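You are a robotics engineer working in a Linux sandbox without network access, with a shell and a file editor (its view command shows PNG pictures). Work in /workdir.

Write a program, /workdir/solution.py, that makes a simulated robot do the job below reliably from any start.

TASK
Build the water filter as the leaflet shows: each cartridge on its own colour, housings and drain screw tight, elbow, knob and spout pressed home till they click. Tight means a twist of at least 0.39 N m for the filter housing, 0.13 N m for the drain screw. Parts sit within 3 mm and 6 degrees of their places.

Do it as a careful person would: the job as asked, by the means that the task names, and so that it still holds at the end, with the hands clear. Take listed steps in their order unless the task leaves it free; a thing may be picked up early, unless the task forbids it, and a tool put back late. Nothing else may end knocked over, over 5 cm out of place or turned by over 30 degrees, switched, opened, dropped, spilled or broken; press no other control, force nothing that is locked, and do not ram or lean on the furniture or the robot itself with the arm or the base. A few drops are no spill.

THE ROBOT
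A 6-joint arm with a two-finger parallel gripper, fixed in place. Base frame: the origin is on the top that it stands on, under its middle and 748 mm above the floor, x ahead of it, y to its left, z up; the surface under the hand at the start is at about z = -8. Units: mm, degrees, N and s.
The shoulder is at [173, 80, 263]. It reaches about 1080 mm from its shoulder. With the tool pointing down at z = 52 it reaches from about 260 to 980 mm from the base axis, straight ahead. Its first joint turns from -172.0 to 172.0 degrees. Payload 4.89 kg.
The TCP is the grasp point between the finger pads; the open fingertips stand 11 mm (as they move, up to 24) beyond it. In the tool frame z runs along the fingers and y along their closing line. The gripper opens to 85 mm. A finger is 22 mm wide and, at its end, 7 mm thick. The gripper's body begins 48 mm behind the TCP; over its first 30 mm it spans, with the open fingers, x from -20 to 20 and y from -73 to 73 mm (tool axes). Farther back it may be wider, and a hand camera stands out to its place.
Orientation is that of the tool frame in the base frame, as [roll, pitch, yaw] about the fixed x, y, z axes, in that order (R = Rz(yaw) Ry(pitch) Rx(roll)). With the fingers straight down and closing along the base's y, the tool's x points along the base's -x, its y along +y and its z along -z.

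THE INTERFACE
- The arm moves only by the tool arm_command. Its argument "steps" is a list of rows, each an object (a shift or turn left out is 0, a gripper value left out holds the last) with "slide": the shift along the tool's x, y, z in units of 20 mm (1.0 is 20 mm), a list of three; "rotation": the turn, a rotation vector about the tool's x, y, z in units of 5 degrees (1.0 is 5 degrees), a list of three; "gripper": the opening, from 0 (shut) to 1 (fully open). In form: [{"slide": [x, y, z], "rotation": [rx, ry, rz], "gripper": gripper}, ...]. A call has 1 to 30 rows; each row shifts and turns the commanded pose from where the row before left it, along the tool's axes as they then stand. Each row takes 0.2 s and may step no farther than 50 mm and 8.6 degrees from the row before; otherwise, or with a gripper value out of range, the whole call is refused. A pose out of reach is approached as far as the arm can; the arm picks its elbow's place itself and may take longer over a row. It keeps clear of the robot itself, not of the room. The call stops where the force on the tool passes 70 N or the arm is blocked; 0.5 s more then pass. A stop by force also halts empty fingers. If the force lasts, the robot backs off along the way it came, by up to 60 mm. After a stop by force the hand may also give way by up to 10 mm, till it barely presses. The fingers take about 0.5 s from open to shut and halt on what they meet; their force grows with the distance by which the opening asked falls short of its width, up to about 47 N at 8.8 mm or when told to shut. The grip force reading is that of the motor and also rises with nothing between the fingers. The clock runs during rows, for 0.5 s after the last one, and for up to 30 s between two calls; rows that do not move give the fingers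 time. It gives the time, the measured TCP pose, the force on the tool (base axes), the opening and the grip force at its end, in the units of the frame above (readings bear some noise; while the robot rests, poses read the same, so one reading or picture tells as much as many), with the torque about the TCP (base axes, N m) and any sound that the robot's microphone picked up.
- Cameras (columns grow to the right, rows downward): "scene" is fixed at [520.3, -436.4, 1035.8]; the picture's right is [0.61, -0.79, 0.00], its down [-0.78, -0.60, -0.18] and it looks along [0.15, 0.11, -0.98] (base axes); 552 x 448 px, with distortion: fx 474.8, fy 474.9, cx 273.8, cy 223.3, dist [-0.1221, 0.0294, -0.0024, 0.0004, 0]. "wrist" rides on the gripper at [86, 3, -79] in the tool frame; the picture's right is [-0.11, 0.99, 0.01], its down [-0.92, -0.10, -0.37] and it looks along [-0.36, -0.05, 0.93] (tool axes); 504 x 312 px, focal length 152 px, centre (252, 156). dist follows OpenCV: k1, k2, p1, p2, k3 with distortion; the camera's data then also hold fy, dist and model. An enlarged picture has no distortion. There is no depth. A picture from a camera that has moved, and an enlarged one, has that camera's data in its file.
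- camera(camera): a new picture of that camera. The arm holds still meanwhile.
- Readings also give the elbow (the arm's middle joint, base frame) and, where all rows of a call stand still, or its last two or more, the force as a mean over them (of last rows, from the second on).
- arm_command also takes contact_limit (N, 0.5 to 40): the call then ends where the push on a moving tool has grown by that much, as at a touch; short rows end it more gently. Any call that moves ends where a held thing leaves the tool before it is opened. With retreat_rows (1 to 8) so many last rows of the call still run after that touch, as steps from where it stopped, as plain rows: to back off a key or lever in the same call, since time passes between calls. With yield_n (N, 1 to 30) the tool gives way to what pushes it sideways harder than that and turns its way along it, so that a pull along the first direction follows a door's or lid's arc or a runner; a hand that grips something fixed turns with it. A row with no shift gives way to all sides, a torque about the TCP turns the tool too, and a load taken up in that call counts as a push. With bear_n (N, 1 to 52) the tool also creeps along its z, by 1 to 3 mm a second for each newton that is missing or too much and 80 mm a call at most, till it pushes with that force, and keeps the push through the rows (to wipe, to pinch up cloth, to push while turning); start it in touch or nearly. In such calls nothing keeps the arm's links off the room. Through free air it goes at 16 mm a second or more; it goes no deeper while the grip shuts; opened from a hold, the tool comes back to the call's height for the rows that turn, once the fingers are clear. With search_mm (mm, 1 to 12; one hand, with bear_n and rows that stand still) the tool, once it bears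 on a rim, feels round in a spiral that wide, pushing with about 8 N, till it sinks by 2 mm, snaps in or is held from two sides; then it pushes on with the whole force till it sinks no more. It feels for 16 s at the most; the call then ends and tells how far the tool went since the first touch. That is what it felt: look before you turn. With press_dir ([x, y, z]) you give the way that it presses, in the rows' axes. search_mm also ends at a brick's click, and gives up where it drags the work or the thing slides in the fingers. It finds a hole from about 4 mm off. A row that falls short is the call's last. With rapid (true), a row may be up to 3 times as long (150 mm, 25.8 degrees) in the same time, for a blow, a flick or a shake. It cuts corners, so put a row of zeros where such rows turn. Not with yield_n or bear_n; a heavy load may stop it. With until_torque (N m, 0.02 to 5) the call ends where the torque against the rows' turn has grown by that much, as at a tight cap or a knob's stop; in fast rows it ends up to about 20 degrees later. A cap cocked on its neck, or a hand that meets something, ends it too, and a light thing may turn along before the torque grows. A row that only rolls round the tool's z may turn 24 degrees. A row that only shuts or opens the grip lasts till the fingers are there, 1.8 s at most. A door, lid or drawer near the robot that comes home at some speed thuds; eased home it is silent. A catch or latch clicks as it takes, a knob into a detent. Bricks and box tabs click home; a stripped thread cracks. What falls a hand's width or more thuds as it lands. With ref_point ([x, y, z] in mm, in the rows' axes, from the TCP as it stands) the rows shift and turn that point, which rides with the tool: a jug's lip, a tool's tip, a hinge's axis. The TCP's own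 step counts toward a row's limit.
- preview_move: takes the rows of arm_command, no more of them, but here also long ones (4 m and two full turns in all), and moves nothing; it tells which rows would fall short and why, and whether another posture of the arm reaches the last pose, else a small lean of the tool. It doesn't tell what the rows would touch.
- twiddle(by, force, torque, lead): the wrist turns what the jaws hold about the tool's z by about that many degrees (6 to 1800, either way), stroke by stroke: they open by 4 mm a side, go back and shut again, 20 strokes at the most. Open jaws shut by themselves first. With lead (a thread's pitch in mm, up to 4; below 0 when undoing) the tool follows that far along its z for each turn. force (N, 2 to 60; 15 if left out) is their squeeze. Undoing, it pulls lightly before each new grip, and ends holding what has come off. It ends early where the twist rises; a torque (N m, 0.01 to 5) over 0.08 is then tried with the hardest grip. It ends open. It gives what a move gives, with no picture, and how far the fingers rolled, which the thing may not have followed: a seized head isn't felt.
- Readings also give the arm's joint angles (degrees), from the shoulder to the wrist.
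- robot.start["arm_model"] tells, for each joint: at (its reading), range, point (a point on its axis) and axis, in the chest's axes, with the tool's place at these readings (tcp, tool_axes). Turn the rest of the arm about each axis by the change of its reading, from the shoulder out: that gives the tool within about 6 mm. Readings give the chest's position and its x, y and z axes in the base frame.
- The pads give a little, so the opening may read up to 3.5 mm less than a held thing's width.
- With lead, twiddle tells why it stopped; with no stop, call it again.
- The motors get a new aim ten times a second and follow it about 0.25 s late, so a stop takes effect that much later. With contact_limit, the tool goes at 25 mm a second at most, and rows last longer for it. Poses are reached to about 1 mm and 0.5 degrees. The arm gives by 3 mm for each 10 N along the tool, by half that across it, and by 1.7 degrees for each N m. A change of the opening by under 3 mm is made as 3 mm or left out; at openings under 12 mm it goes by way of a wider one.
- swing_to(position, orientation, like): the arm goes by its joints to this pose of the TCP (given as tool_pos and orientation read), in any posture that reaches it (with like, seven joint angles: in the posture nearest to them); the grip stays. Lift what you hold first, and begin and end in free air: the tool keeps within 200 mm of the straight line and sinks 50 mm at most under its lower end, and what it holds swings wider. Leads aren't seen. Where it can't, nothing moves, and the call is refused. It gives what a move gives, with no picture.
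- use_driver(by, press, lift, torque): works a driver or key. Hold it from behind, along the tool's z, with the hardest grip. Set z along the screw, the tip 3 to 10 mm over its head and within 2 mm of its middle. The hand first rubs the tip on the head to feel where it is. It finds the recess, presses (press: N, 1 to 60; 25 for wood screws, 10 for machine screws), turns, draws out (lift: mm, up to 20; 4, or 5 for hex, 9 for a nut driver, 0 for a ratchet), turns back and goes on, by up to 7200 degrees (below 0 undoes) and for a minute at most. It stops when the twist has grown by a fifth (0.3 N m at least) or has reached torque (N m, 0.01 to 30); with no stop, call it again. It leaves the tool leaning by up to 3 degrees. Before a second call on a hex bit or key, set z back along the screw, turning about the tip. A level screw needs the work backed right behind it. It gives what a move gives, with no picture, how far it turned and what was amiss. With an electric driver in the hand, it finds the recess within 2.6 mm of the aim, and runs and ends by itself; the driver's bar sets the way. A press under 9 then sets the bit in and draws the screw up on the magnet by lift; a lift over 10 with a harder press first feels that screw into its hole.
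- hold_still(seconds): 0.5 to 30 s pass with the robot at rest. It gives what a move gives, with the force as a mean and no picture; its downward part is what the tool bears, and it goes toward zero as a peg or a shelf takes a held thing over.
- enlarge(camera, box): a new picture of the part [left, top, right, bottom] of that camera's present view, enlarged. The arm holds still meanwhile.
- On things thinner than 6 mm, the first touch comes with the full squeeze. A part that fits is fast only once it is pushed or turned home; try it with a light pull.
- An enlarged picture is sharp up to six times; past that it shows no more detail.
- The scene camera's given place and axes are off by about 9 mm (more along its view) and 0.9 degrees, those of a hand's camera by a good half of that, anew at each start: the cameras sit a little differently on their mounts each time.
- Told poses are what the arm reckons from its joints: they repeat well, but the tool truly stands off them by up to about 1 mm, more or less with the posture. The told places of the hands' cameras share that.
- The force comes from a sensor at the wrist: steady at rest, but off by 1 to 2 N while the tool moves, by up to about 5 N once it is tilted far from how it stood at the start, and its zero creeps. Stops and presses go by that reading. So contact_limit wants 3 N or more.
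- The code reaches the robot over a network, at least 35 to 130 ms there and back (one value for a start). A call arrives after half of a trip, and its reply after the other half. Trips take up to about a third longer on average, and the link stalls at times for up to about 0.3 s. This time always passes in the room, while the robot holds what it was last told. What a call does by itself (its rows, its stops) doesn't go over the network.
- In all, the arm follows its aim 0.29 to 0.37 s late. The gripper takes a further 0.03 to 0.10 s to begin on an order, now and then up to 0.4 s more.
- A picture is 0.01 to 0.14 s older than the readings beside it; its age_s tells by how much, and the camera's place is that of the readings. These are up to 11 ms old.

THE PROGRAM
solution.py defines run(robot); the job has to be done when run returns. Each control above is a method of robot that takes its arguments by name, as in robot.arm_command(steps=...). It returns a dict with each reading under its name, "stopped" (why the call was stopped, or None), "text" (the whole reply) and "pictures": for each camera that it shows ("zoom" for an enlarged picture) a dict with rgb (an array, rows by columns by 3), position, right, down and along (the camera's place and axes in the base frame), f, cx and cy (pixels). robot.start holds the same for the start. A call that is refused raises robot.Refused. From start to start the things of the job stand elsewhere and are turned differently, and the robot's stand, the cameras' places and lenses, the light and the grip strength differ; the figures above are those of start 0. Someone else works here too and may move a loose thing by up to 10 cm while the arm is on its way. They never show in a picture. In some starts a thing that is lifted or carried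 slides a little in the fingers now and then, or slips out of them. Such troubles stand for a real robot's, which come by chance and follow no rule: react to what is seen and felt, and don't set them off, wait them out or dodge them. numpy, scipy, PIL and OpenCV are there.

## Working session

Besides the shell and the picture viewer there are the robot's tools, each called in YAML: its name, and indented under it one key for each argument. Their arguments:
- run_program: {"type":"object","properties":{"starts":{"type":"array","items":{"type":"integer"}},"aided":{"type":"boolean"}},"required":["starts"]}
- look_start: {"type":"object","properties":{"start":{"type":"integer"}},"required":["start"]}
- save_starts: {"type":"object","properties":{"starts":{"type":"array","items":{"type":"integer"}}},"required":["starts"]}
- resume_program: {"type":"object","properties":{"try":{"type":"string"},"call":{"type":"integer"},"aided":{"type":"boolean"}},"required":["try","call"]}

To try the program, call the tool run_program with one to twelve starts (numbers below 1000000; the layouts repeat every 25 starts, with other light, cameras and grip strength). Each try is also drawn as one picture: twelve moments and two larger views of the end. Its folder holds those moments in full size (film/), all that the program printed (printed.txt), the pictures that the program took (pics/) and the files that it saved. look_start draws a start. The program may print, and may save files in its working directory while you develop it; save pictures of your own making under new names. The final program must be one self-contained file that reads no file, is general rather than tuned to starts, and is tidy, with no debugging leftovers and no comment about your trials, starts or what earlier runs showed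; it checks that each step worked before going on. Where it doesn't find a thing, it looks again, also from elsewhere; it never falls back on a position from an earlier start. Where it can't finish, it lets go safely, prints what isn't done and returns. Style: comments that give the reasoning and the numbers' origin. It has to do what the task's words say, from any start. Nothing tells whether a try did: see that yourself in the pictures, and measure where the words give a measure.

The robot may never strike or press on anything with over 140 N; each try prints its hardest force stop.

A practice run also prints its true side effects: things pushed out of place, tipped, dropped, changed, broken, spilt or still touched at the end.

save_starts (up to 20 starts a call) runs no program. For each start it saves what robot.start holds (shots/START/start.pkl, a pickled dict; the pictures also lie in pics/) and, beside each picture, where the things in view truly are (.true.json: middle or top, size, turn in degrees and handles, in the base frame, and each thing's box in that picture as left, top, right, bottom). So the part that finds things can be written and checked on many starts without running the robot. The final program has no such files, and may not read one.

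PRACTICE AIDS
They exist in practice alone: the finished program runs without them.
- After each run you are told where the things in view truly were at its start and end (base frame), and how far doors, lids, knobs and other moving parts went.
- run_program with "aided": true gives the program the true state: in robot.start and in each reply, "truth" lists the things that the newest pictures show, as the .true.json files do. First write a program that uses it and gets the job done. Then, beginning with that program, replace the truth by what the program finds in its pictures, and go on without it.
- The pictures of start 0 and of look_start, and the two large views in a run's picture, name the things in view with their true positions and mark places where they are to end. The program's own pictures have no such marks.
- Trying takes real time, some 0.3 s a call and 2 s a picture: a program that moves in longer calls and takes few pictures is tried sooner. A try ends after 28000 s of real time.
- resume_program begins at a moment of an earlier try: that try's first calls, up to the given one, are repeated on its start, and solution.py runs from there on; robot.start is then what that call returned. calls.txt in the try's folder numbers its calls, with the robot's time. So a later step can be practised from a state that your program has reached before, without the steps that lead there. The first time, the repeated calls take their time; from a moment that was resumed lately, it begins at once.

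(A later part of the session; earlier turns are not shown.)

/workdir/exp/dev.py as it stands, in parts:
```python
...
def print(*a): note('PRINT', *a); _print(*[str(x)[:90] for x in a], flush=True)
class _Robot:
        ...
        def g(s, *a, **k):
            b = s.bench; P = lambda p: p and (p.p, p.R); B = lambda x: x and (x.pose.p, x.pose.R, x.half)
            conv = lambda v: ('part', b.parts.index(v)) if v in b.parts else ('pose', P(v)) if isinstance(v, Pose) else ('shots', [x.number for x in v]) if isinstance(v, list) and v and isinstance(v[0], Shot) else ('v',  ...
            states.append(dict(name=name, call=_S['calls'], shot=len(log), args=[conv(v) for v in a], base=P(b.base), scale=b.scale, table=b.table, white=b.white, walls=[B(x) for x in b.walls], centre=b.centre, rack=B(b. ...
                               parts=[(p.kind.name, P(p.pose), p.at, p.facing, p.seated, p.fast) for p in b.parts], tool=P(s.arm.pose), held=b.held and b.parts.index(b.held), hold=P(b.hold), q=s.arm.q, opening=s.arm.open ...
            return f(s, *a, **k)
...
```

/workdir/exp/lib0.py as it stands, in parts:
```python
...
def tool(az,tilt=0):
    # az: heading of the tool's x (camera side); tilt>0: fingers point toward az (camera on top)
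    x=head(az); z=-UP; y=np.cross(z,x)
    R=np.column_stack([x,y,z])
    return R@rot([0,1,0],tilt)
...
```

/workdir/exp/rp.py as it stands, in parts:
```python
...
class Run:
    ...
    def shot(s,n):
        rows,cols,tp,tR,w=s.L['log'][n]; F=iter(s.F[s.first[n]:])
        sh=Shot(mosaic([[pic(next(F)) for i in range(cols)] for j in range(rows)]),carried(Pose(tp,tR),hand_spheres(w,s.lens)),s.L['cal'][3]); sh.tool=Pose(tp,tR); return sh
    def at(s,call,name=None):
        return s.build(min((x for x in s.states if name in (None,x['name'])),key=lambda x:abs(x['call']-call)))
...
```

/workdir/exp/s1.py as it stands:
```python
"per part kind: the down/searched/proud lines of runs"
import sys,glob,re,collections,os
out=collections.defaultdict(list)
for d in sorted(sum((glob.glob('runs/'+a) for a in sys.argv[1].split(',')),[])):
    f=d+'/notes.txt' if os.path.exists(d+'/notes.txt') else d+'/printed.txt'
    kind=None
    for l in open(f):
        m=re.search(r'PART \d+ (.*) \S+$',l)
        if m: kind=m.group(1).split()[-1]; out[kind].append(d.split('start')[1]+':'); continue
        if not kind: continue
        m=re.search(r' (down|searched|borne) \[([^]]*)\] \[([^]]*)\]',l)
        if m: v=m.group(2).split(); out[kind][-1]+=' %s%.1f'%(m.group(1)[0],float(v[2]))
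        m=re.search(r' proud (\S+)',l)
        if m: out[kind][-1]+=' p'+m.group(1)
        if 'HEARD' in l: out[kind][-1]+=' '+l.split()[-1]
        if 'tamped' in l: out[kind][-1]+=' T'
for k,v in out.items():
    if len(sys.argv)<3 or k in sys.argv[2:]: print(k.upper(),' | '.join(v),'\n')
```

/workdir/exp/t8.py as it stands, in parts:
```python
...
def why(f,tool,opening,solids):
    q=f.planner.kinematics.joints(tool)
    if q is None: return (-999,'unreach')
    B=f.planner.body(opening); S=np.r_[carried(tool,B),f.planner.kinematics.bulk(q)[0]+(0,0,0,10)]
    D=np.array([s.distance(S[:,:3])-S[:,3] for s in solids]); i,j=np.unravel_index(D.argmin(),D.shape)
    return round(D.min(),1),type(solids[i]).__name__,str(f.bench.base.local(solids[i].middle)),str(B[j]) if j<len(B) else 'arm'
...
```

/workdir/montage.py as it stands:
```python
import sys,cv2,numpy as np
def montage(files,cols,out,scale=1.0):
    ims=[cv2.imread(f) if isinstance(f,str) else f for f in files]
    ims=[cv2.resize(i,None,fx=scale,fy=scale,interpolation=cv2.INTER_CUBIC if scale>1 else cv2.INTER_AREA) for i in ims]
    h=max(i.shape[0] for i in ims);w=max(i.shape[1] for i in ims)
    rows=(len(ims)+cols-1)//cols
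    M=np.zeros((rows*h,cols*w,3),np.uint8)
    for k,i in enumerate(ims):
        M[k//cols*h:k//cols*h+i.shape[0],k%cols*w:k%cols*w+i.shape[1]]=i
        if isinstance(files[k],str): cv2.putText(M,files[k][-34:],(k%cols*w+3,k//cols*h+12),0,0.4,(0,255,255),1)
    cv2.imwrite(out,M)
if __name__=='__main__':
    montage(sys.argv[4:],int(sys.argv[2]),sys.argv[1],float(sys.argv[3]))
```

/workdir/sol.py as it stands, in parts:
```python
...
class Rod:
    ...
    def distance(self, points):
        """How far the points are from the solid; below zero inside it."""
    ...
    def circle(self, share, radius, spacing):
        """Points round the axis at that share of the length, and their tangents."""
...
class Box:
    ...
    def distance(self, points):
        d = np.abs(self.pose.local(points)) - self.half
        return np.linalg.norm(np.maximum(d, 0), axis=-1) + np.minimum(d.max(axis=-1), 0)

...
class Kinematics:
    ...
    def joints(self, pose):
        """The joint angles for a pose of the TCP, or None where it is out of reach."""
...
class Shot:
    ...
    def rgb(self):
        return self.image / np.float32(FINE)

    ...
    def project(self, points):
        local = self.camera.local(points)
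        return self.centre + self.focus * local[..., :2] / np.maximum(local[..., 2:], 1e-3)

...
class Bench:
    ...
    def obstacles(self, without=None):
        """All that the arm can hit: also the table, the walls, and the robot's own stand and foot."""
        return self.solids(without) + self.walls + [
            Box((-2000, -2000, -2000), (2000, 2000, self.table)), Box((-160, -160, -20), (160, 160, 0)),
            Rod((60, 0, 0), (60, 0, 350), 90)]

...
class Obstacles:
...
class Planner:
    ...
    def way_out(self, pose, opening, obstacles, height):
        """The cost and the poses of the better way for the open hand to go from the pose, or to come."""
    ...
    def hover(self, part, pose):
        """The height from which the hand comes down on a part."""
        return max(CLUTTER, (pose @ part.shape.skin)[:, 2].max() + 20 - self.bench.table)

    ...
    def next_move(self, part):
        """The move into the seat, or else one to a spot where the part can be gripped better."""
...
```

```bash
cd /workdir
python3 exp/s1.py '022*'; grep -h "FINAL" runs/022_start210/notes.txt | cut -d' ' -f3- | sort -u; grep -h "FINAL.*\(spout\|elbow\|knob\)" runs/022*/notes.txt | cut -d' ' -f1,4- | sort -u; grep -h END runs/022*/notes.txt
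```

```text
RING 203: d-0.7 p1.1 | 203: d-2.2 p-0.2 | 203: d-1.9 p0.7 | 210: d-1.0 p1.0 | 210: d-1.1 p0.9 | 210: d-0.4 p0.1 | 211: d-1.0 p1.0 | 211: d-1.8 p1.0 | 211: d-1.2 p0.4 | 212: d-0.5 p0.9 | 212: d-1.3 p3.7 T p0.8 | 212: d-0.9 p4.1 T p0.6 | 213: d-0.0 p1.4 | 213: d-0.1 p0.2 | 213: d-0.3 p0.3 | 214: d-1.6 p0.0 | 214: d-1.1 p0.3 | 214: d-1.8 p0.6 | 215: d-1.4 p1.4 | 215: d-1.0 p-0.6 | 215: d-1.0 p0.8 | 217: d-1.5 p1.0 | 217: d-1.0 p0.7 | 217: d-1.0 p0.2 

TUBE 203: d0.1 p3.7 | 203: d0.1 p1.6 | 203: d0.2 p0.9 | 210: d-0.2 p1.6 | 210: d-0.3 p1.7 | 210: d0.2 p1.3 | 211: d0.3 p0.0 | 211: d0.1 p0.0 | 211: d0.5 p1.4 | 212: d9.2 s1.1 p2.1 | 212: d0.0 p0.7 | 212: d-0.0 p1.1 | 213: d-0.3 p1.5 | 213: d-0.1 p1.6 | 213: d-0.7 p0.8 | 214: d-0.2 p0.3 | 214: d0.0 p0.3 | 214: d-0.2 p0.8 | 215: d-0.5 p2.0 | 215: d0.2 p1.2 | 215: d9.7 s3.4 d0.1 p0.4 | 217: d0.1 p0.9 | 217: d0.0 p1.7 | 217: d0.3 p2.3 

CARTRIDGE 203: d0.4 p2.1 | 203: d0.5 p-0.3 | 203: d0.4 p1.1 | 210: d-0.3 p1.9 | 210: d-0.1 p-0.2 | 210: d-0.3 p1.4 | 211: d-0.1 p1.4 | 211: d-0.2 p-0.1 | 211: d-0.0 p1.3 | 212: d0.0 p1.3 | 212: d-0.6 p-0.8 | 212: d-0.2 p2.8 | 213: d3.7 s0.3 p1.2 | 213: d-0.7 p0.4 | 213: d2.9 s0.2 p1.6 | 214: d3.2 s-0.5 p1.0 | 214: d0.2 p-0.6 | 214: d-0.4 p1.0 | 215: d0.4 p2.9 | 215: d0.3 p1.5 | 215: d4.8 s0.9 p2.4 | 217: d2.7 s-0.2 p1.4 | 217: d-0.5 p1.2 | 217: d-0.2 p2.5 

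HOUSING 203: d-0.9 p11.0 p1.5 | 203: d-1.0 p10.9 p2.2 | 203: d-1.0 p10.6 p1.1 | 210: d0.6 p8.2 p0.6 | 210: d-1.2 p9.0 p0.6 | 210: d-1.1 p8.5 p0.2 | 211: d-1.9 p10.1 p1.5 | 211: d5.6 s9.5 d11.8 s15.7 d11.7 s16.3 d11.8 s15.4 d-0.1 p13.8 p1.3 | 211: d8.2 s12.2 d8.0 s11.7 d6.4 s10.7 d4.7 s10.3 d100.4 s27.9 d7.6 s11.8 d8.1 s11.8 d8.1 s11.7 d9.2 s13.5 d2.1 p11.2 p-0.6 | 212: d0.4 p8.4 p0.2 | 212: d-1.3 p9.2 p1.0 | 212: d1.9 p8.2 p0.8 | 213: d-1.6 p9.3 p1.1 | 213: d-1.1 p9.4 p0.6 | 213: d3.6 s3.6 p9.7 p0.1 | 214: d1.2 p13.3 p0.3 | 214: d4.3 s4.4 p7.0 p0.4 | 214: d96.0 s94.1 d3.4 s3.4 p12.4 p-0.3 | 215: d-0.4 p9.3 p0.7 | 215: d-0.9 p9.0 p2.1 | 215: d-1.2 p10.3 p0.9 | 217: d-1.2 p7.7 p0.0 | 217: d1.2 p1.4 p0.4 | 217: d-1.2 p8.3 p1.1 

SCREW 203: d1.7 p8.2 p0.1 | 210: d0.1 p7.4 p0.3 | 211: d2.5 s2.5 p10.5 p0.4 | 212: d0.1 p7.3 p0.1 | 213: d1.2 p8.8 p0.9 | 214: d-0.4 p8.7 p0.3 | 215: | 217: d1.8 p8.6 p0.4 

ELBOW 203: d1.4 d0.9 d1.2 p1.4 snap p0.0 | 210: d8.2 s3.7 d1.7 d6.7 s3.0 d1.9 p0.9 snap p-0.2 | 211: thud d9.0 s4.7 d1.4 p1.6 snap p-0.1 | 212: d1.8 d1.4 p1.3 snap p-0.2 | 213: d9.9 s6.0 d5.6 s2.5 d1.8 p1.4 snap p-0.1 | 214: d6.2 s2.4 d1.4 p1.3 snap p-0.2 | 217: d0.8 d8.0 s3.4 d1.7 d1.4 p0.4 snap p-0.1 

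KNOB 203: d1.3 p0.7 snap p-0.2 | 210: d1.3 p0.7 snap p0.0 | 211: d0.4 p1.1 snap p-0.2 | 212: d1.1 p0.9 snap p-0.2 | 213: d7.0 s3.8 d2.2 p1.2 snap p0.4 | 214: d7.9 s3.8 d1.0 p0.8 snap p-0.6 | 217: d6.9 s3.0 d0.9 p1.4 snap p-0.9 

SPOUT 203: d1.2 p4.6 snap p0.2 | 210: d1.8 p1.7 snap p0.6 | 211: d7.9 s8.2 d6.9 s6.8 d6.7 s6.7 d1.5 p3.1 snap | 212: d1.2 p4.1 snap p-2.1 | 213: d0.4 p3.5 snap p0.7 | 214: d0.7 p3.6 snap p-2.6 | 217: d1.6 p3.4 snap p-0.9 

FINAL carbon cartridge [ 0.6 23.6 78.6] turn 78 tilt 0
FINAL core tube [ 0.6 23.6 74.7] turn -150 tilt 0
FINAL core tube [-76.2  22.7  74.7] turn -145 tilt 0
FINAL core tube [75.7 23.7 74.7] turn -142 tilt 0
FINAL drain screw [-37.6 -39.7  39.2] turn 129 tilt 0
FINAL filter base [ 0.  0. 21.] turn 0 tilt 0
FINAL filter housing [ 0.6 23.6 86.2] turn -77 tilt 0
FINAL filter housing [-75.3  23.1  86.2] turn -76 tilt 0
FINAL filter housing [75.7 23.7 86.2] turn 45 tilt 0
FINAL filter spout [ 99.2 -60.6  92. ] turn -4 tilt 0
FINAL flow knob [ 38.8 -40.1  41.1] turn -2 tilt 0
FINAL inlet elbow [-106.2  -40.    45. ] turn 0 tilt 0
FINAL resin cartridge [75.7 23.7 78.6] turn -95 tilt 0
FINAL seal ring [ 0.6 23.6 28.7] turn 147 tilt 0
FINAL seal ring [-76.6  23.6  28.7] turn -159 tilt 0
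FINAL seal ring [76.6 24.1 28.7] turn -22 tilt 0
FINAL sediment cartridge [-75.3  23.1  78.6] turn -55 tilt 0
1176 filter spout [ 99.2 -60.6  92. ] turn -4 tilt 0
1176 flow knob [ 38.8 -40.1  41.1] turn -2 tilt 0
1176 inlet elbow [-106.2  -40.    45. ] turn 0 tilt 0
1180 filter spout [ 99.7 -61.2  91.8] turn -1 tilt 0
1180 flow knob [ 37.4 -40.2  40.5] turn 1 tilt 0
1180 inlet elbow [-107.   -39.9   44. ] turn -1 tilt 0
1198 filter spout [100.2 -60.4  91.1] turn -1 tilt 0
1198 flow knob [ 38.9 -40.2  41.2] turn -89 tilt 0
1198 inlet elbow [-106.8  -40.8   44.1] turn 1 tilt 0
1275 filter spout [100.  -59.5  91.9] turn -1 tilt 0
1275 flow knob [ 38.  -39.3  41.1] turn -89 tilt 0
1275 inlet elbow [-106.6  -40.6   45. ] turn 0 tilt 0
1281 filter spout [101.  -60.4  91.1] turn 3 tilt 0
1281 flow knob [ 38.  -40.   40.4] turn -90 tilt 0
1281 inlet elbow [-106.8  -40.7   43.8] turn 0 tilt 0
1283 filter spout [100.1 -61.   90.9] turn 0 tilt 0
1283 flow knob [ 38.1 -40.8  40.6] turn -78 tilt 0
1283 inlet elbow [-106.9  -39.8   44. ] turn -3 tilt 0
2731 filter spout [101.8 -55.2  95.8] turn 4 tilt 5
2731 inlet elbow [-106.7  -37.7   49.2] turn 2 tilt 5
1281 #706 END cpu 119
1176 #666 END cpu 94
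2731 #1547 END cpu 3974
1275 #730 END cpu 99
1180 #696 END cpu 140
1283 #722 END cpu 133
924 #528 END cpu 116
1198 #708 END cpu 104
```

```bash
cd /workdir && awk '{k=$(NF-3); n[k]++; if($(NF-1)=="inf") f[k]++} END{for(k in n) print k, f[k]+0, n[k]}' tmp/mc.txt; sed -n '/PART 12/,$p' runs/022_start215/notes.txt | cut -c1-170 | head -24
```

```text
cartridge 3 60
ring 2 60
spout 5 20
tube 4 60
knob 0 20
elbow 1 20
screw 1 20
housing 1 60
745 #426 PART 12 drain screw -38.0
745 #426   plan az 134 tilt -30 -> az 120 tilt -30 cost 11 50 [ 397.9 -433.4    3. ]
754 #429   match drain screw 1 0.76 [ 0.6 -0.5 -0. ] 0.8 TRUE[ 1.7 -0.  -0.8] tilt 90
757 #431 PRINT drain screw: something is in the way
761 #435   base 0.00 [0. 0. 0.] 0.00 [ 633.9 -276.3   -8.7]
768 #443   base sought 0.58 [0.2 1.3 0. ] 0.34 [ 634.1 -274.9   -8.7]
779 #447   match spout 2 0.71 [0.1 0.1 0.5] 0.4 
786 #451   match drain screw 2 0.68 [ 0.4 -0.3 -0.4] 0.5 TRUE[ 1.3  0.2 -0.3] tilt 90
786 #451   sits [418.3 -55.6 -42.6] lean 90.5 yaw 0.0
786 #451   plan az 134 tilt -30 -> az 120 tilt -31 cost 17 55 [ 397.9 -433.4    3. ]
795 #453   tight [ 815.6 -612.9  337.4]
798 #455   match drain screw 1 0.78 [-0.3 -0.1 -0. ] 0.1 TRUE[ 1.6  0.3 -0.3] tilt 90
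801 #457 PRINT drain screw: something is in the way
804 #461   base 0.00 [0. 0. 0.] 0.00 [ 634.1 -274.9   -8.7]
812 #469   base sought 0.58 [ 0.  -0.3  0. ] 0.01 [ 634.1 -275.2   -8.7]
824 #473   match spout 2 0.71 [ 0.1 -0.3 -0. ] 0.1 
831 #477   match drain screw 2 0.69 [0.4 0.1 0.2] 0.3 TRUE[ 1.2  0.2 -0.5] tilt 90
831 #477   sits [418.2 -55.3 -42.4] lean 90.4 yaw 0.0
831 #477   plan az 134 tilt -30 -> az 120 tilt -30 cost 23 62 [ 397.9 -433.4    3. ]
839 #479   tight [ 814.5 -613.8  336.2]
842 #481   match drain screw 1 0.77 [-0.1  0.1 -0. ] 0.2 TRUE[ 1.3  0.1 -0.4] tilt 90
845 #483 PRINT drain screw: something is in the way
849 #487   base 0.00 [0. 0. 0.] 0.00 [ 634.1 -275.2   -8.7]
856 #495   base sought 0.59 [0.  0.1 0. ] 0.03 [ 634.1 -275.1   -8.7]
```

```bash
cd /workdir && export OMP_NUM_THREADS=1 OPENBLAS_NUM_THREADS=1 && rm -f tmp/m1.png && sed -n '427,436p' runs/022_start215/calls.txt; cat > tmp/t.py <<'E'
import sys; sys.path+=['.','exp']
from t8 import why
from rp import *
R=Run('022_start215'); f,args,x=R.at(426,'transfer'); p=args[0]; b=f.bench
m=f.planner.next_move(p); g=m.grasp
c,way=f.planner.way_out(g.tool,g.opening,Obstacles(b.obstacles()),f.planner.hover(p,p.pose))
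print('part',p.middle,p.pose.z,[w.distance(p.middle) for w in b.walls],g.width,g.opening)
for w in way[::-1]: print(w.p,f.planner.kinematics.joints(w),why(f,w,g.opening,b.obstacles()),why(f,w,g.opening,b.walls))
f,args,x=R.at(429,'match'); sh=args[1][0]; print('hover',sh.tool.p)
f2,_,x=R.at(435,'sight_base'); print('after',f2.arm.pose.p)
ims=[]
for n in (2,3):
    s=R.shot(n); im=np.clip(s.rgb[...,::-1]*1.6,0,255).astype('u1').copy(); w=b.walls[1]
    for dx,col in ((0,(0,0,255)),(-28,(0,255,0))):
        pts=w.pose@np.array([(-w.half[0]+dx,y,0) for y in range(-500,500,15)])
        for u in s.project(pts): cv2.circle(im,tuple(u.astype(int)),1,col,-1)
    ims.append(im)
cv2.imwrite('tmp/m1.png',ims[1])
E
python3 tmp/t.py; ls runs/022_start215/film
```

```text
427 753.2 s arm_command
428 754.2 s arm_command
429 754.2 s enlarge
430 755.8 s arm_command
431 756.9 s arm_command
432 758.0 s arm_command
433 759.4 s arm_command
434 760.6 s arm_command
435 760.6 s enlarge
436 764.8 s arm_command
part [ 820.7 -613.5    2.8] [ 0.7 -0.7 -0. ] [np.float64(499.91785286576635), np.float64(29.978434119510382)] 23.016193681544657 39.01619368154466
[ 820.3 -613.1  125.4] [-46.8  67.7  43.  140.8  89.7  -0.4] (np.float64(10.5), 'Box', '[638.1   4.4  -0. ]', '[-7.5 23.  19.1  3.8]') (np.float64(10.5), 'Box', '[638.1   4.4  -0. ]', '[-7.5 23.  19.1  3.8]')
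[ 820.3 -613.1  112. ] [-46.8  68.7  43.1 141.8  89.7  -0.4] (np.float64(10.5), 'Box', '[638.1   4.4  -0. ]', '[-7.5 23.  19.1  3.8]') (np.float64(10.5), 'Box', '[638.1   4.4  -0. ]', '[-7.5 23.  19.1  3.8]')
[ 820.3 -613.1   98.7] [-46.8  69.7  43.2 142.8  89.7  -0.4] (np.float64(10.5), 'Box', '[638.1   4.4  -0. ]', '[-7.5 23.  19.1  3.8]') (np.float64(10.5), 'Box', '[638.1   4.4  -0. ]', '[-7.5 23.  19.1  3.8]')
[ 820.3 -613.1   85.4] [-46.8  70.7  43.1 143.8  89.7  -0.4] (np.float64(10.5), 'Box', '[638.1   4.4  -0. ]', '[-7.5 23.  19.1  3.8]') (np.float64(10.5), 'Box', '[638.1   4.4  -0. ]', '[-7.5 23.  19.1  3.8]')
[ 820.3 -613.1   72. ] [-46.8  71.8  42.9 144.7  89.7  -0.4] (np.float64(10.5), 'Box', '[638.1   4.4  -0. ]', '[-7.5 23.  19.1  3.8]') (np.float64(10.5), 'Box', '[638.1   4.4  -0. ]', '[-7.5 23.  19.1  3.8]')
[ 820.3 -613.1   58.7] [-46.8  72.9  42.7 145.6  89.7  -0.4] (np.float64(10.5), 'Box', '[638.1   4.4  -0. ]', '[-7.5 23.  19.1  3.8]') (np.float64(10.5), 'Box', '[638.1   4.4  -0. ]', '[-7.5 23.  19.1  3.8]')
[ 820.3 -613.1   45.4] [-46.8  74.1  42.3 146.4  89.7  -0.4] (np.float64(10.5), 'Box', '[638.1   4.4  -0. ]', '[-7.5 23.  19.1  3.8]') (np.float64(10.5), 'Box', '[638.1   4.4  -0. ]', '[-7.5 23.  19.1  3.8]')
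[ 820.3 -613.1   32. ] [-46.8  75.3  41.9 147.2  89.7  -0.4] (np.float64(9.3), 'Rod', '[378.5 -98.8  11.5]', '[  7.5 -23.   19.1   3.8]') (np.float64(10.5), 'Box', '[638.1   4.4  -0. ]', '[-7.5 23.  19.1  3.8]')
[ 820.3 -613.1   18.7] [-46.8  76.6  41.3 147.9  89.7  -0.4] (np.float64(3.3), 'Box', '[-638.2 -266.  -995.7]', '[ 7.5 23.  19.1  3.8]') (np.float64(10.5), 'Box', '[638.1   4.4  -0. ]', '[-7.5 23.  19.1  3.8]')
hover [ 819.9 -613.1  124.2]
after [ 818.4 -609.   128. ]
00_0s.png
01_32s.png
02_97s.png
03_143s.png
04_184s.png
05_241s.png
06_305s.png
07_381s.png
08_481s.png
09_667s.png
10_827s.png
11_925s.png
```

View /workdir/tmp/m1.png

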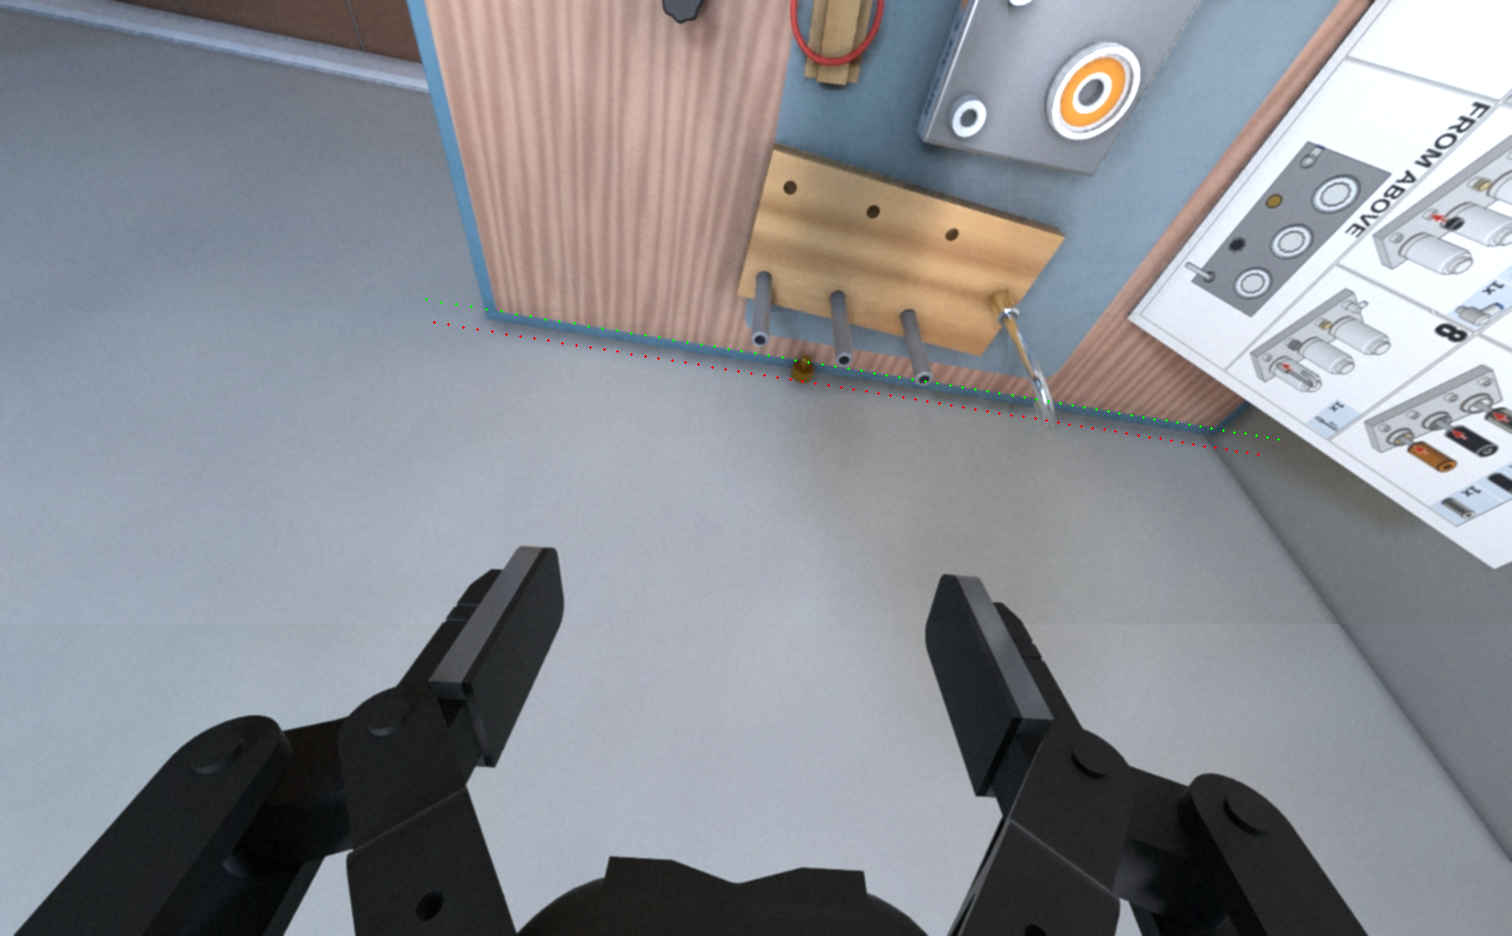

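View /workdir/runs/022_start215/film.png

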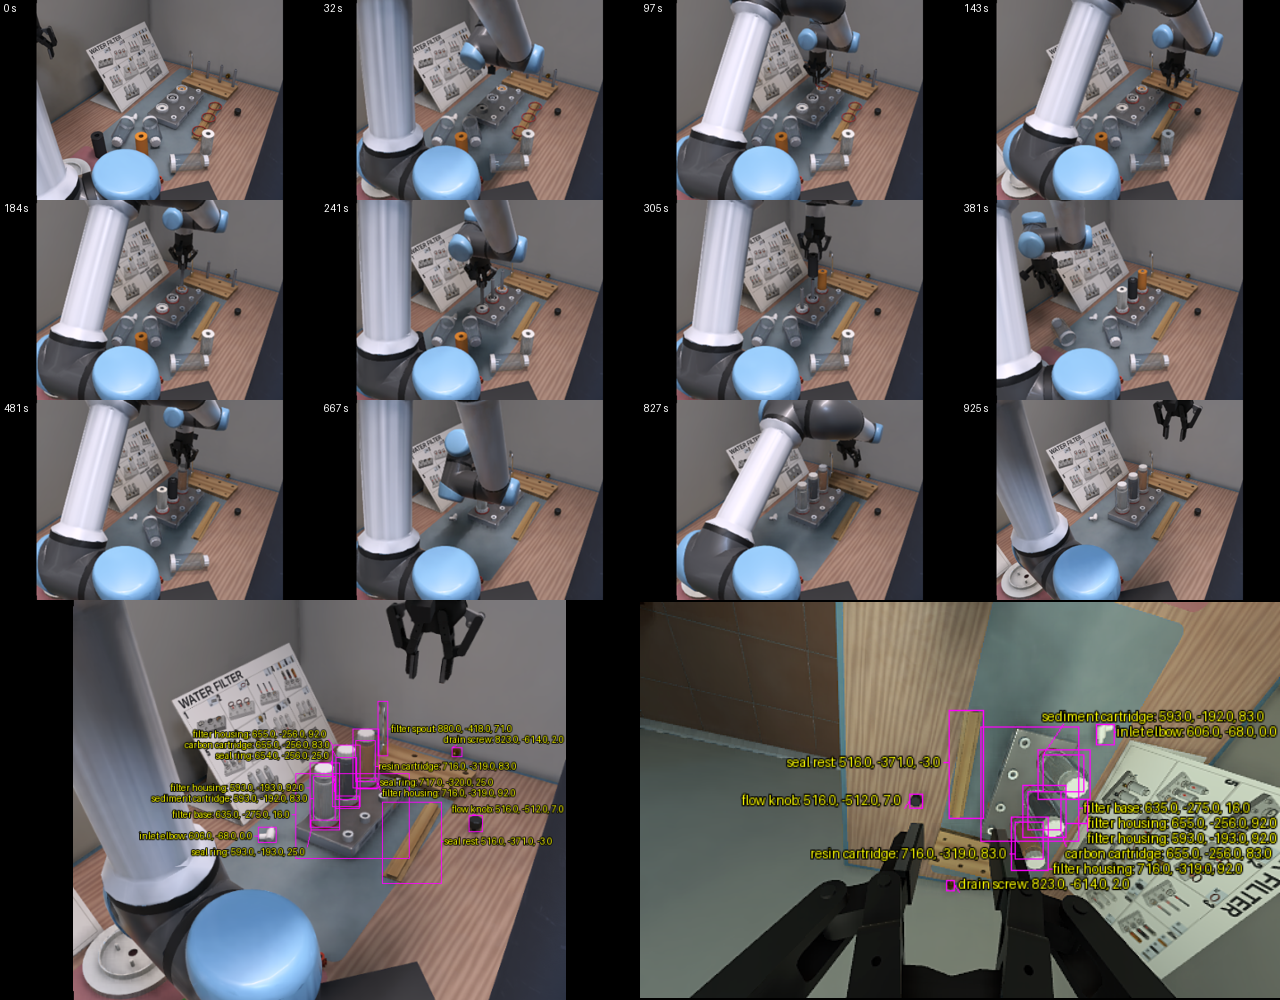

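```bash
cd /workdir && cat > solution.py <<'E'
import numpy as np
from scipy.spatial.transform import Rotation
def run(robot):
    S={'r':robot.start}
    def show(t,r): S['r']=r; print(t,r['tool_pos'],r['orientation'],r['contact_force'],r['wrist_torque'],r['grip_width'],r.get('heard'),r['stopped'],flush=True)
    def R(): return Rotation.from_euler('xyz',S['r']['orientation'],degrees=True).as_matrix()
    def go(v,n=1,**k): show(str(v),robot.arm_command(steps=[{'slide':(R().T@np.array(v)/20).tolist()}]*n,**k))
    show('start',robot.start); print(robot.start['text'][:600])
    show('rest',robot.arm_command(steps=[{},{}]))
    go([0,0,-13],6,contact_limit=8); print(S['r']['text'][:700])
    for k in range(3): go([0,0,-13],1,contact_limit=8)
    robot.camera(camera='wrist')
    go([1,-1.7,0],20,contact_limit=5)
    robot.enlarge(camera='wrist',box=[126,100,378,256])
    go([-1,1.7,0],5)
E
```

```text
(no output)
```

resume_program:
  try: "022_start215"
  call: 430
  aided: true

```text
start 215: the program ran to its end; ended at 765 s after 9 calls; force stops 0; side effects: none; picture: runs/023_start215/film.png
truly, at the start (base frame, mm): filter base middle [635.0, -274.0, 16.0], turned -46.0 degrees; seal ring middle [444.0, -309.0, 6.0], turned 165.0 degrees; core tube middle [710.0, -586.0, 51.0], turned 65.0 degrees; sediment cartridge middle [345.0, -296.0, 39.0], turned 86.0 degrees; seal ring middle [515.0, -376.0, 6.0], turned 134.0 degrees; core tube middle [766.0, -540.0, 51.0], turned 145.0 degrees; carbon cartridge middle [431.0, 78.0, 39.0], turned -84.0 degrees; seal ring middle [582.0, -435.0, 6.0], turned 168.0 degrees; core tube middle [822.0, -494.0, 51.0], turned 105.0 degrees; resin cartridge middle [390.0, -69.0, 39.0], turned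 38.0 degrees; filter housing middle [470.0, -124.0, 21.0], turned 179.0 degrees; filter housing middle [293.0, -213.0, 21.0], turned -102.0 degrees; filter housing middle [499.0, -10.0, 21.0], turned 153.0 degrees; inlet elbow middle [606.0, -68.0, 0.0], turned -108.0 degrees; drain screw middle [823.0, -614.0, 2.0], turned 44.0 degrees; flow knob middle [516.0, -512.0, 7.0], turned -69.0 degrees
truly, at the end (base frame, mm): filter base middle [635.0, -275.0, 16.0], turned -46.0 degrees; seal ring middle [717.0, -320.0, 25.0], turned -178.0 degrees; sediment cartridge middle [593.0, -192.0, 83.0], turned 121.0 degrees; seal ring middle [654.0, -256.0, 25.0], turned 134.0 degrees; carbon cartridge middle [655.0, -256.0, 83.0], turned -100.0 degrees; seal ring middle [593.0, -193.0, 25.0], turned 176.0 degrees; resin cartridge middle [716.0, -319.0, 83.0], turned 41.0 degrees; filter housing middle [655.0, -256.0, 92.0], turned 147.0 degrees; filter housing middle [593.0, -193.0, 92.0], turned -108.0 degrees; filter housing middle [716.0, -319.0, 92.0], turned -139.0 degrees; inlet elbow middle [606.0, -68.0, 0.0], turned -108.0 degrees; drain screw middle [823.0, -614.0, 2.0], turned 44.0 degrees; flow knob middle [516.0, -512.0, 7.0], turned -69.0 degrees; filter spout middle [880.0, -418.0, 71.0], turned 85.0 degrees; filter parts block middle [767.0, -484.0, 1.0], turned -51.0 degrees; seal rest middle [516.0, -371.0, -3.0], turned -41.0 degrees
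start [818.4, -609.1, 128.2] [179.8, 29.9, 134.0] [-12.6, 15.7, 8.9] [0.26, -0.03, 0.21] 39.6 None None
time: 755.8
tool_pos: [818.4, -609.1, 128.2]
orientation: [179.8, 29.9, 134.0]
contact_force: [-12.6, 15.7, 8.9]
mean force: [-9.99, 12.75, 7.09]
wrist_torque: [0.26, -0.03, 0.21]
grip_width: 39.6
grasp_force: 3.8
joint angles: [-46.8, 66.8, 0.0, 44.5, 141.2, 89.4, -0.7]
elbow: [332.0, -280.0, 430.1]
joints allow a turn about the tool's z of: [170.0, -170.0]
chest position: [0.0, 0.1, 263.2]
chest axes: [[1.0, 0.0, 0.0003], [0.0, 1.0, -0.0002], [-0.0003, 0.0002, 1.0]]
rest [818.4, -609.1, 128.2] [179.8, 29.9, 134.0] [-12.4, 16.0, 8.7] [0.2, -0.05, 0.18] 39.6 None None
[0, 0, -13] [817.7, -609.4, 123.9] [179.9, 30.0, 134.1] [-2.3, 2.0, -0.8] [0.01, 0.14, -0.04] 39.2 None stopped in row 2: the force on the tool changed by as much as was asked; the commanded pose now lies on the row's line, as far along as the tool got
time: 758.2
tool_pos: [817.7, -609.4, 123.9]
orientation: [179.9, 30.0, 134.1]
contact_force: [-2.3, 2.0, -0.8]
wrist_torque: [0.01, 0.14, -0.04]
grip_width: 39.2
grasp_force: 0.1
joint angles: [-46.9, 67.0, 0.0, 44.7, 141.7, 89.4, -0.8]
elbow: [333.0, -281.0, 429.0]
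joints allow a turn about the tool's z of: [170.0, -170.0]
chest position: [0.1, 0.1, 263.2]
chest axes: [[1.0, 0.0, 0.0], [0.0, 1.0, 0.0], [0.0, 0.0, 1.0]]
stopped in row 2: the force on the tool changed by as much as was asked; the commanded pose now lies on the row's line, as far along as the tool got
[0, 0, -13] [817.9, -608.9, 112.0] [179.8, 30.1, 134.0] [-0.3, 0.8, 0.5] [0.06, 0.1, -0.05] 39.2 None None
[0, 0, -13] [818.0, -609.0, 99.3] [179.8, 30.1, 134.0] [-0.1, 0.3, 1.4] [0.1, 0.1, -0.05] 39.2 None None
[0, 0, -13] [817.8, -609.1, 85.7] [179.8, 30.1, 134.0] [-0.1, 0.5, 0.5] [0.05, 0.06, -0.06] 39.2 None None
[1, -1.7, 0] [817.8, -609.2, 85.9] [179.8, 30.1, 134.1] [-0.4, 1.1, 0.5] [0.07, 0.1, -0.03] 39.2 None stopped in row 3: the force on the tool changed by as much as was asked; the commanded pose now lies on the row's line, as far along as the tool got
[-1, 1.7, 0] [812.8, -599.8, 86.8] [179.8, 30.1, 134.0] [0.0, 0.2, 0.3] [0.05, 0.04, -0.06] 39.2 None None
```

```bash
cd /workdir; sed -n '/PART 10/,/PART 11/p' runs/022_start211/notes.txt | grep -v "twist\|guide" | cut -c1-175 | head -64
```

```text
434 #280 PART 10 housing 0.0
434 #280   plan az 208 tilt -40 -> az 225 tilt 50 cost 10 14 [ 776.6 -187.7   42. ]
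441 #282   match housing 1 0.47 [-1.1 -0.9  0.4] 0.1 TRUE[ 0.5 -0.2 -0.9] tilt 90
450 #286   gripped 61.2 60.9 [ 1.9 -0.9 -3.2] 62.8
450 #287   match housing 1 0.51 [ 2.8 -2.  -0.1] 3.0 TRUE[-1.3  1.7 -0.8] tilt 90
458 #291   in hand 0.52 0.53 aside 0.8 [ 0.2 -0.1  0.1] [ 0.1 -0.4  0.4] TRUE[-3.   0.6 -0.5] tilt 3 TRUE[-3.   0.8 -0.6] tilt 3
458 #292   base 0.49 [ 0.4  0.3 -0. ] 0.08 [ 754.7 -205.1   -5.3]
461 #296   over [  0.2  -0.4 101.4]
469 #299   down [0.3 0.3 5.6] [-1.5  3.4  6.7] stopped in row 6: the force on the tool 
472 #301   searched [0.3 0.4 9.5] [-1.1  3.3  3.9]
478 #305   in hand 0.43 0.48 aside 2.1 [-3.3  0.1  1.9] [ 0.  -0.2  0.1] TRUE[-1.7  1.6 -6.2] tilt 3 TRUE[-2.   0.9 -2.4] tilt 3
478 #306   base 0.46 [-0.1  0.2 -0. ] 0.00 [ 754.5 -204.9   -5.3]
482 #310   over [  0.2  -0.  101.7]
489 #313   down [ 0.3  0.1 11.8] [-1.1  3.   6.6] stopped in row 3: the force on the tool 
492 #315   searched [ 0.3  0.2 15.7] [-0.9  3.3  4.2]
498 #319   in hand 0.41 0.44 aside 1.8 [-2.7 -0.   1.4] [ 0.  -0.1  0. ] TRUE[-2.2  0.9 -6.4] tilt 3 TRUE[-2.5  0.3 -3.4] tilt 3
498 #320   base 0.50 [ 0.1 -0.2 -0. ] 0.06 [ 754.7 -205.    -5.3]
502 #324   over [  0.1   0.3 101.8]
509 #327   down [ 0.1  0.3 11.7] [-0.6  2.5  7.3] stopped in row 3: the force on the tool 
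512 #329   searched [ 0.6  0.9 16.3] [-0.4  2.7  4.6]
518 #333   in hand 0.42 0.39 aside 2.0 [-3.3  0.1  1.9] [ 0.1 -0.4  0.2] TRUE[-1.8  1.6 -6.7] tilt 3 TRUE[-2.  1. -3.] tilt 3
518 #334   base 0.46 [ 0.1  0.1 -0. ] 0.05 [ 754.7 -205.    -5.3]
522 #338   over [  0.    0.2 101.8]
529 #341   down [-0.1  0.  11.8] [-1.6  3.1  7. ] stopped in row 3: the force on the tool 
532 #343   searched [-0.   0.1 15.4] [-0.9  2.9  4.4]
537 #344 PRINT housing: it won't go into its seat
542 #347   tight [ 777.6 -214.2  291.3]
548 #351   in hand 0.40 0.85 aside 31.5 [15.8 -0.1 -0.1] [ 0.2 15.9  2. ] TRUE[ 2.9 -6.1  0.4] tilt 89 TRUE[  3.8 -18.2  10.5] tilt 89
564 #359   match housing 2 0.18 [-1.4 -0.4  0.3] 0.9 TRUE[-18.8 -43.4  -1.9] tilt 90
572 #366   candidate housing 0.55 [ 476.2 -370.3   25.1] 0.0023631065991830884
579 #371   match housing 2 0.54 [-0.7 -0.  -0.6] 0.6 TRUE[-0.5  0.3 -0.6] tilt 90
579 #371   sits [ -43.2 -350.3  -83.7] lean 90.0 yaw 0.0
579 #371   plan az 87 tilt -40 -> az 225 tilt 50 cost 10 14 [ 777.2 -187.3   42. ]
584 #373   match housing 1 0.61 [ 0.6 -0.7  0.1] 0.7 TRUE[-1.1  1.  -0.7] tilt 90
593 #377   gripped 61.2 60.9 [-0.4  3.6  4.7] 61.9
593 #378   match housing 1 0.49 [ 1.1  0.  -0.1] 0.7 TRUE[-2.2 -0.1 -0.6] tilt 90
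603 #381   tight [ 780.4 -196.3  285.3]
605 #384   in hand 0.53 0.48 aside 1.2 [ 0.1 -0.3  0.5] [ 0.1 -0.6  0.4] TRUE[ 0.5 -2.6  0.5] tilt 1 TRUE[ 0.6 -2.   0.8] tilt 1
605 #385   base 0.49 [-0.1 -0.6 -0. ] 0.04 [ 754.7 -205.5   -5.3]
608 #389   over [  0.3  -0.4 102.1]
617 #392   down [-1.2  0.6 -0.1] [-1.   4.5  4.3] stopped in row 9: the force on the tool 
620 #395   match housing 1 0.51 [-0.7 -0.5  4.4] 0.7 TRUE[-0.5  0.4 -6.6] tilt 0
620 #395   sits [ 0.  -0.9  4.4] lean 0.7 yaw 0.0
620 #395   sits [ 0.  -0.9  4.4] lean 0.7 yaw 0.0
620 #395   proud 13.8
620 #395   stroke 330
621 #396   tight [ 779.5 -184.6  209.5]
626 #398   base 0.63 [-0.4  0.1  0. ] 0.13 [ 754.3 -205.4   -5.3]
638 #403   turned 330 [-0.1  0.5  6.7] [-0.3  0.   1.5] 0.03 40.7 18.5 None
650 #405   turned 660 [-0.4  0.3  4. ] [ 0.4 -0.1  1.2] -0.03 40.7 17.3 None
668 #408   turned 914 [-0.4  0.3  3.7] [-0.5  0.8  1.6] -0.46 40.7 19.3 stopped in row 23: the torque grew by th
679 #414   match housing 1 0.58 [ 0.6 -0.5  1.3] 0.1 TRUE[-1.4 -0.7 -2.2] tilt 0
679 #414   sits [0.8 0.1 1.3] lean 0.1 yaw 0.0
679 #414   proud 1.3
679 #414 PART 11 housing -76.0
```

```bash
cd /workdir && sed -n '/PART 15/,$p' runs/022_start211/notes.txt | grep -v "twist\|guide" | cut -c1-165 | head -100
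```

```text
1600 #907 PART 15 spout 100.0
1600 #907   plan az 181 tilt -30 -> az 38 tilt -34 cost 7 14 [ 791.6 -329.    30.4]
1604 #909   match spout 1 0.65 [-0.3  0.7  0. ] 0.1 TRUE[ 0.1 -1.6 -0.2] tilt 5
1612 #913   gripped 10.3 10.2 [ 0.8  2.2 -1.4] 62.7
1612 #915   match spout 1 0.82 [ 1.  -0.7  0. ] 0.9 TRUE[-0.9 -0.9 -0.2] tilt 5
1615 #917 PRINT spout: it doesn't come up
1624 #925   rival 0.55 0.74 [-0.2  0.5  0.9]
1624 #925   match spout 2 0.74 [1.3 2.1 0.3] 0.7 TRUE[-0.6 -2.6 -0.5] tilt 5
1624 #925   sits [-249.6  140.3  -30.1] lean 4.8 yaw 144.4
1624 #925   plan az 3 tilt 30 -> az 218 tilt 35 cost 11 17 [ 791.6 -329.    30.4]
1631 #927   match spout 1 0.89 [-0.2 -0.2 -0. ] 0.1 TRUE[-0.4 -2.3 -0.5] tilt 5
1639 #931   gripped 10.3 10.2 [ 0.6  1.5 -1.7] 62.2
1639 #932   match spout 1 0.86 [-1.1 -0.2 -0.1] 0.5 TRUE[ 0.7 -2.2 -0.4] tilt 5
1652 #936   in hand 0.69 0.57 aside 14.0 [-6.9 -0.3 -0.2] [ 0.6 -6.2 -1.7] TRUE[2.4 1.7 2.5] tilt 0 TRUE[-2.2 -1.7  6.3] tilt 0
1652 #937   base 0.60 [-0.5 -0.7 -0. ] 0.06 [ 753.9 -205.6   -5.3]
1655 #941   over [-0.4 -0.4 13.8]
1657 #942   down [-0.5 -0.3  7.9] [-1.3  3.7  5.4] stopped in row 6: the force on the tool 
1658 #943     wriggled 0 [-0.1 -0.4  4. ] [-2.4  3.1 13.9]
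1662 #945     wriggled 1.5 [-0.1 -0.1  4. ] [-2.2  3.3 12.8]
1668 #947     wriggled 3 [ 0.4 -0.4  4.3] [-2.6  2.4 12. ]
1669 #948   searched [0.3 1.2 8.2] [-1.8  3.6  5. ]
1672 #951   in hand 0.50 0.62 aside 15.0 [-7.3 -0.2 -0.4] [ 0.4 -6.6 -1.5] TRUE[2.4 1.9 2.4] tilt 0 TRUE[-2.6 -1.8  6.2] tilt 0
1672 #952   base 0.61 [ 0.  -0.2 -0. ] 0.07 [ 753.9 -205.8   -5.3]
1674 #955   in hand 0.58 0.42 aside 10.2 [-3.4  0.2 -2.2] [-0.4 -4.6 -0.2] TRUE[-2.1 -1.4  6.5] tilt 7 TRUE[-5.2 -4.   7.1] tilt 7
1674 #956   base 0.59 [ 0.1  0.2 -0. ] 0.04 [ 754.  -205.6   -5.3]
1677 #960   over [-0.1 -1.2 13. ]
1679 #961   down [-0.6 -0.8  6.9] [-1.8  4.   6.2] stopped in row 7: the force on the tool 
1680 #962     wriggled 0 [-0.1 -0.2  3.9] [-1.9  4.3 14. ]
1684 #964     wriggled 1.5 [ 0.8 -0.7  3.8] [-1.9  4.8 13.5]
1690 #966     wriggled 3 [ 1.1 -0.8  3.8] [-1.7  3.9 13.5]
1691 #967   searched [ 0.3 -0.7  6.8] [-1.5  4.3  5.4]
1694 #970   in hand 0.58 0.36 aside 9.6 [-3.7  0.4 -1.6] [-0.5 -4.4 -0. ] TRUE[-2.4 -1.9  6.8] tilt 7 TRUE[-5.2 -4.4  8. ] tilt 7
1694 #971   base 0.64 [ 0.1  0.1 -0. ] 0.01 [ 754.1 -205.5   -5.3]
1697 #975   over [ 0.2 -0.2 13.6]
1699 #976   down [-0.4 -0.2  6.7] [-1.1  4.3  5.7] stopped in row 7: the force on the tool 
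1701 #977     wriggled 0 [-0.   0.3  4. ] [-1.6  4.9 14.3]
1705 #979     wriggled 1.5 [ 0.4 -0.1  4. ] [-2.8  5.1 14. ]
1710 #981     wriggled 3 [ 0.9 -0.   4. ] [-2.2  4.6 13.3]
1711 #982   searched [0.1 0.8 6.7] [-1.3  4.3  4.6]
1713 #983 PRINT spout: it won't go into its seat
1720 #988   match spout 1 0.52 [0.1 0.  5.6] 0.5 TRUE[ -75.6  -64.1 -106.2] tilt 91
1720 #988   sits [-0.1  0.2  5.6] lean 0.5 yaw 2.4
1720 #990   base 0.62 [ 0.3 -0.1 -0. ] 0.08 [ 754.4 -205.6   -5.3]
1725 #994   match spout 2 0.27 [ 0.1 -0.4 -3.9] 1.2 TRUE[-76.7 -62.9 -96.7] tilt 91
1733 #1002   candidate spout 0.36 [ 698.  -408.3   12.8] 0.002679735865702122
1764 #1008   match spout 2 0.48 [ 0.1 -0.4 -1.1] 1.7 TRUE[-1.1 -0.3 -5.7] tilt 91
1764 #1008   sits [ 98.2   3.5 -94.9] lean 91.6 yaw -56.6
1764 #1008   plan az 72 tilt 50 -> az 128 tilt -42 cost 20 36 [ 791.7 -329.7   30.4]
1772 #1012   match spout 1 0.54 [-0.6  0.4 -0.1] 1.0 TRUE[-0.5 -0.7 -5.6] tilt 91
1782 #1016   gripped 10.3 10.2 [ 1.2 -0.2 -2.9] 63.0
1782 #1018   match spout 1 0.62 [ 0.6  0.2 -0.1] 0.5 TRUE[-1.1 -0.9 -5.5] tilt 91
1790 #1022   in hand 0.65 0.68 aside 1.1 [ 0.4 -0.1 -1. ] [ 0.4 -0.6  0.2] TRUE[ 2.8 -5.   0.3] tilt 0 TRUE[ 3.5 -5.6 -0.2] tilt 0
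1790 #1023   base 0.63 [-1.   0.2  0. ] 0.32 [ 753.5 -205.5   -5.3]
1794 #1027   over [-0.6 -0.1 13.1]
1796 #1028   down [-0.3 -0.1  1.5] [0.4 4.  0.5] None
1800 #1031   match spout 1 0.42 [-0.3  0.1  0.7] 1.5 
1800 #1031   sits [ 0.1 -0.3  0.7] lean 1.5 yaw -1.4
1800 #1031   sits [ 0.1 -0.3  0.7] lean 1.5 yaw -1.4
1800 #1031   proud 3.1
1805 #1034   base 0.66 [ 0.3 -0.1  0. ] 0.50 [ 753.8 -205.5   -5.3]
1812 #1038   gripped 10.3 10.2 [-1.3  3.3  2.4] 62.6
1812 #1039   match spout 1 0.24 [ 0.8 -0.1  0. ] 0.9 
1814 #1040 PRINT spout: the jaws missed it
1819 #1044   match spout 1 0.32 [-0.3  0.4 -6.1] 0.4 
1819 #1046   base 0.64 [ 0.1 -0.   0. ] 0.01 [ 753.9 -205.6   -5.3]
1823 #1050   match spout 2 0.36 [ 0.4 -0.6 -1.5] 0.2 TRUE[-2.  -3.9 -0.1] tilt 3
1831 #1058   candidate spout 0.37 [ 868.2 -232.    26.7] 0.19857529978211835
1867 #1062   match spout 2 0.18 [ 0.4  0.6 -1.3] 0.4 
1867 #1062   candidate spout 0.34 [ 877.  -266.8   35.1] -0.018481271648810426
1872 #1066   match spout 2 0.21 [-0.2  0.1  1.6] 1.5 
1872 #1066   candidate spout 0.32 [ 813.3 -178.8   35.4] 0.07295758234371001
1878 #1070   match spout 2 0.16 [-0.   1.1 -2.6] 0.5 
1878 #1070   candidate spout 0.27 [ 854.3 -456.3   85.9] 0.9333247953622007
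1885 #1074   match spout 2 0.19 [ 0.1 -0.3 -0.6] 0.1 TRUE[-84.4 107.6  19.8] tilt 3
1903 #1114   candidate spout 0.39 [ 758.6 -134.    38.3] -0.04530675452855431
1942 #1119   match spout 2 0.24 [1.2 0.1 0.1] 2.3 TRUE[  10.2 -215.1   66.6] tilt 3
1942 #1119   candidate spout 0.32 [ 762.8 -114.    36.2] -0.03403676883849133
1978 #1124   match spout 2 0.29 [ 0.3  0.2 -0.8] 2.5 TRUE[   6.9 -235.2   69.7] tilt 3
1978 #1124   candidate spout 0.32 [1135.7 -223.4    1.2] -0.0004088424296943148
1985 #1129   match spout 2 0.30 [0.5 0.2 0.5] 0.3 TRUE[-366.2 -125.8  103.3] tilt 3
1985 #1129   candidate spout 0.32 [ 807.5 -161.4   37.5] -0.013931636972355598
1993 #1133   match spout 2 0.22 [-1.   0.  -1.9] 5.9 
1993 #1133 PRINT spout: it is nowhere to be seen
2011 #1174   candidate spout 0.34 [1159.6 -182.1    1.2] -0.0003058351598277994
2050 #1178   match spout 2 0.23 [-0.2 -0.   0.7] 1.1 TRUE[-389.5 -166.9  103.1] tilt 3
2050 #1178   candidate spout 0.33 [ 761.  -107.8   45.7] -0.1790087755461777
2059 #1183   match spout 2 0.44 [ 0.4 -1.1 -2.9] 0.1 TRUE[   8.6 -240.1   62.2] tilt 3
2059 #1183   sits [-137.7 -191.9  -63.8] lean 100.2 yaw -114.6
2059 #1183 PRINT spout: no way to grip it
2068 #1188   match spout 2 0.37 [-0.6 -0.5 -3.3] 2.2 TRUE[   9.2 -239.5   65.5] tilt 3
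2077 #1194   candidate spout 0.35 [ 777.2 -231.3   33.7] -0.0008701633638001146
2113 #1198     HEARD snap
2113 #1200   match spout 2 0.28 [ 0.6 -0.1 -0.8] 0.4 TRUE[  -5.8 -115.6   71. ] tilt 0
2113 #1200   candidate spout 0.30 [ 683.3 -118.4   43. ] -0.008070355930604432
2120 #1204   match spout 2 0.27 [ 0.5  0.7 -2.9] 3.0 TRUE[  88.2 -229.4   64. ] tilt 0
2120 #1204   candidate spout 0.30 [ 805.9 -276.5   33.2] -0.0003967252205546096
2127 #1209   match spout 2 0.21 [0.5 0.1 0.4] 1.1 
2127 #1209   candidate spout 0.29 [ 743.9 -210.8   42.7] -0.043778578147816584
2133 #1213   match spout 2 0.20 [-0.4 -0.5  0.6] 1.1 
2151 #1253   candidate spout 0.32 [1135.9 -223.6    1.2] -0.00022403897321389413
```

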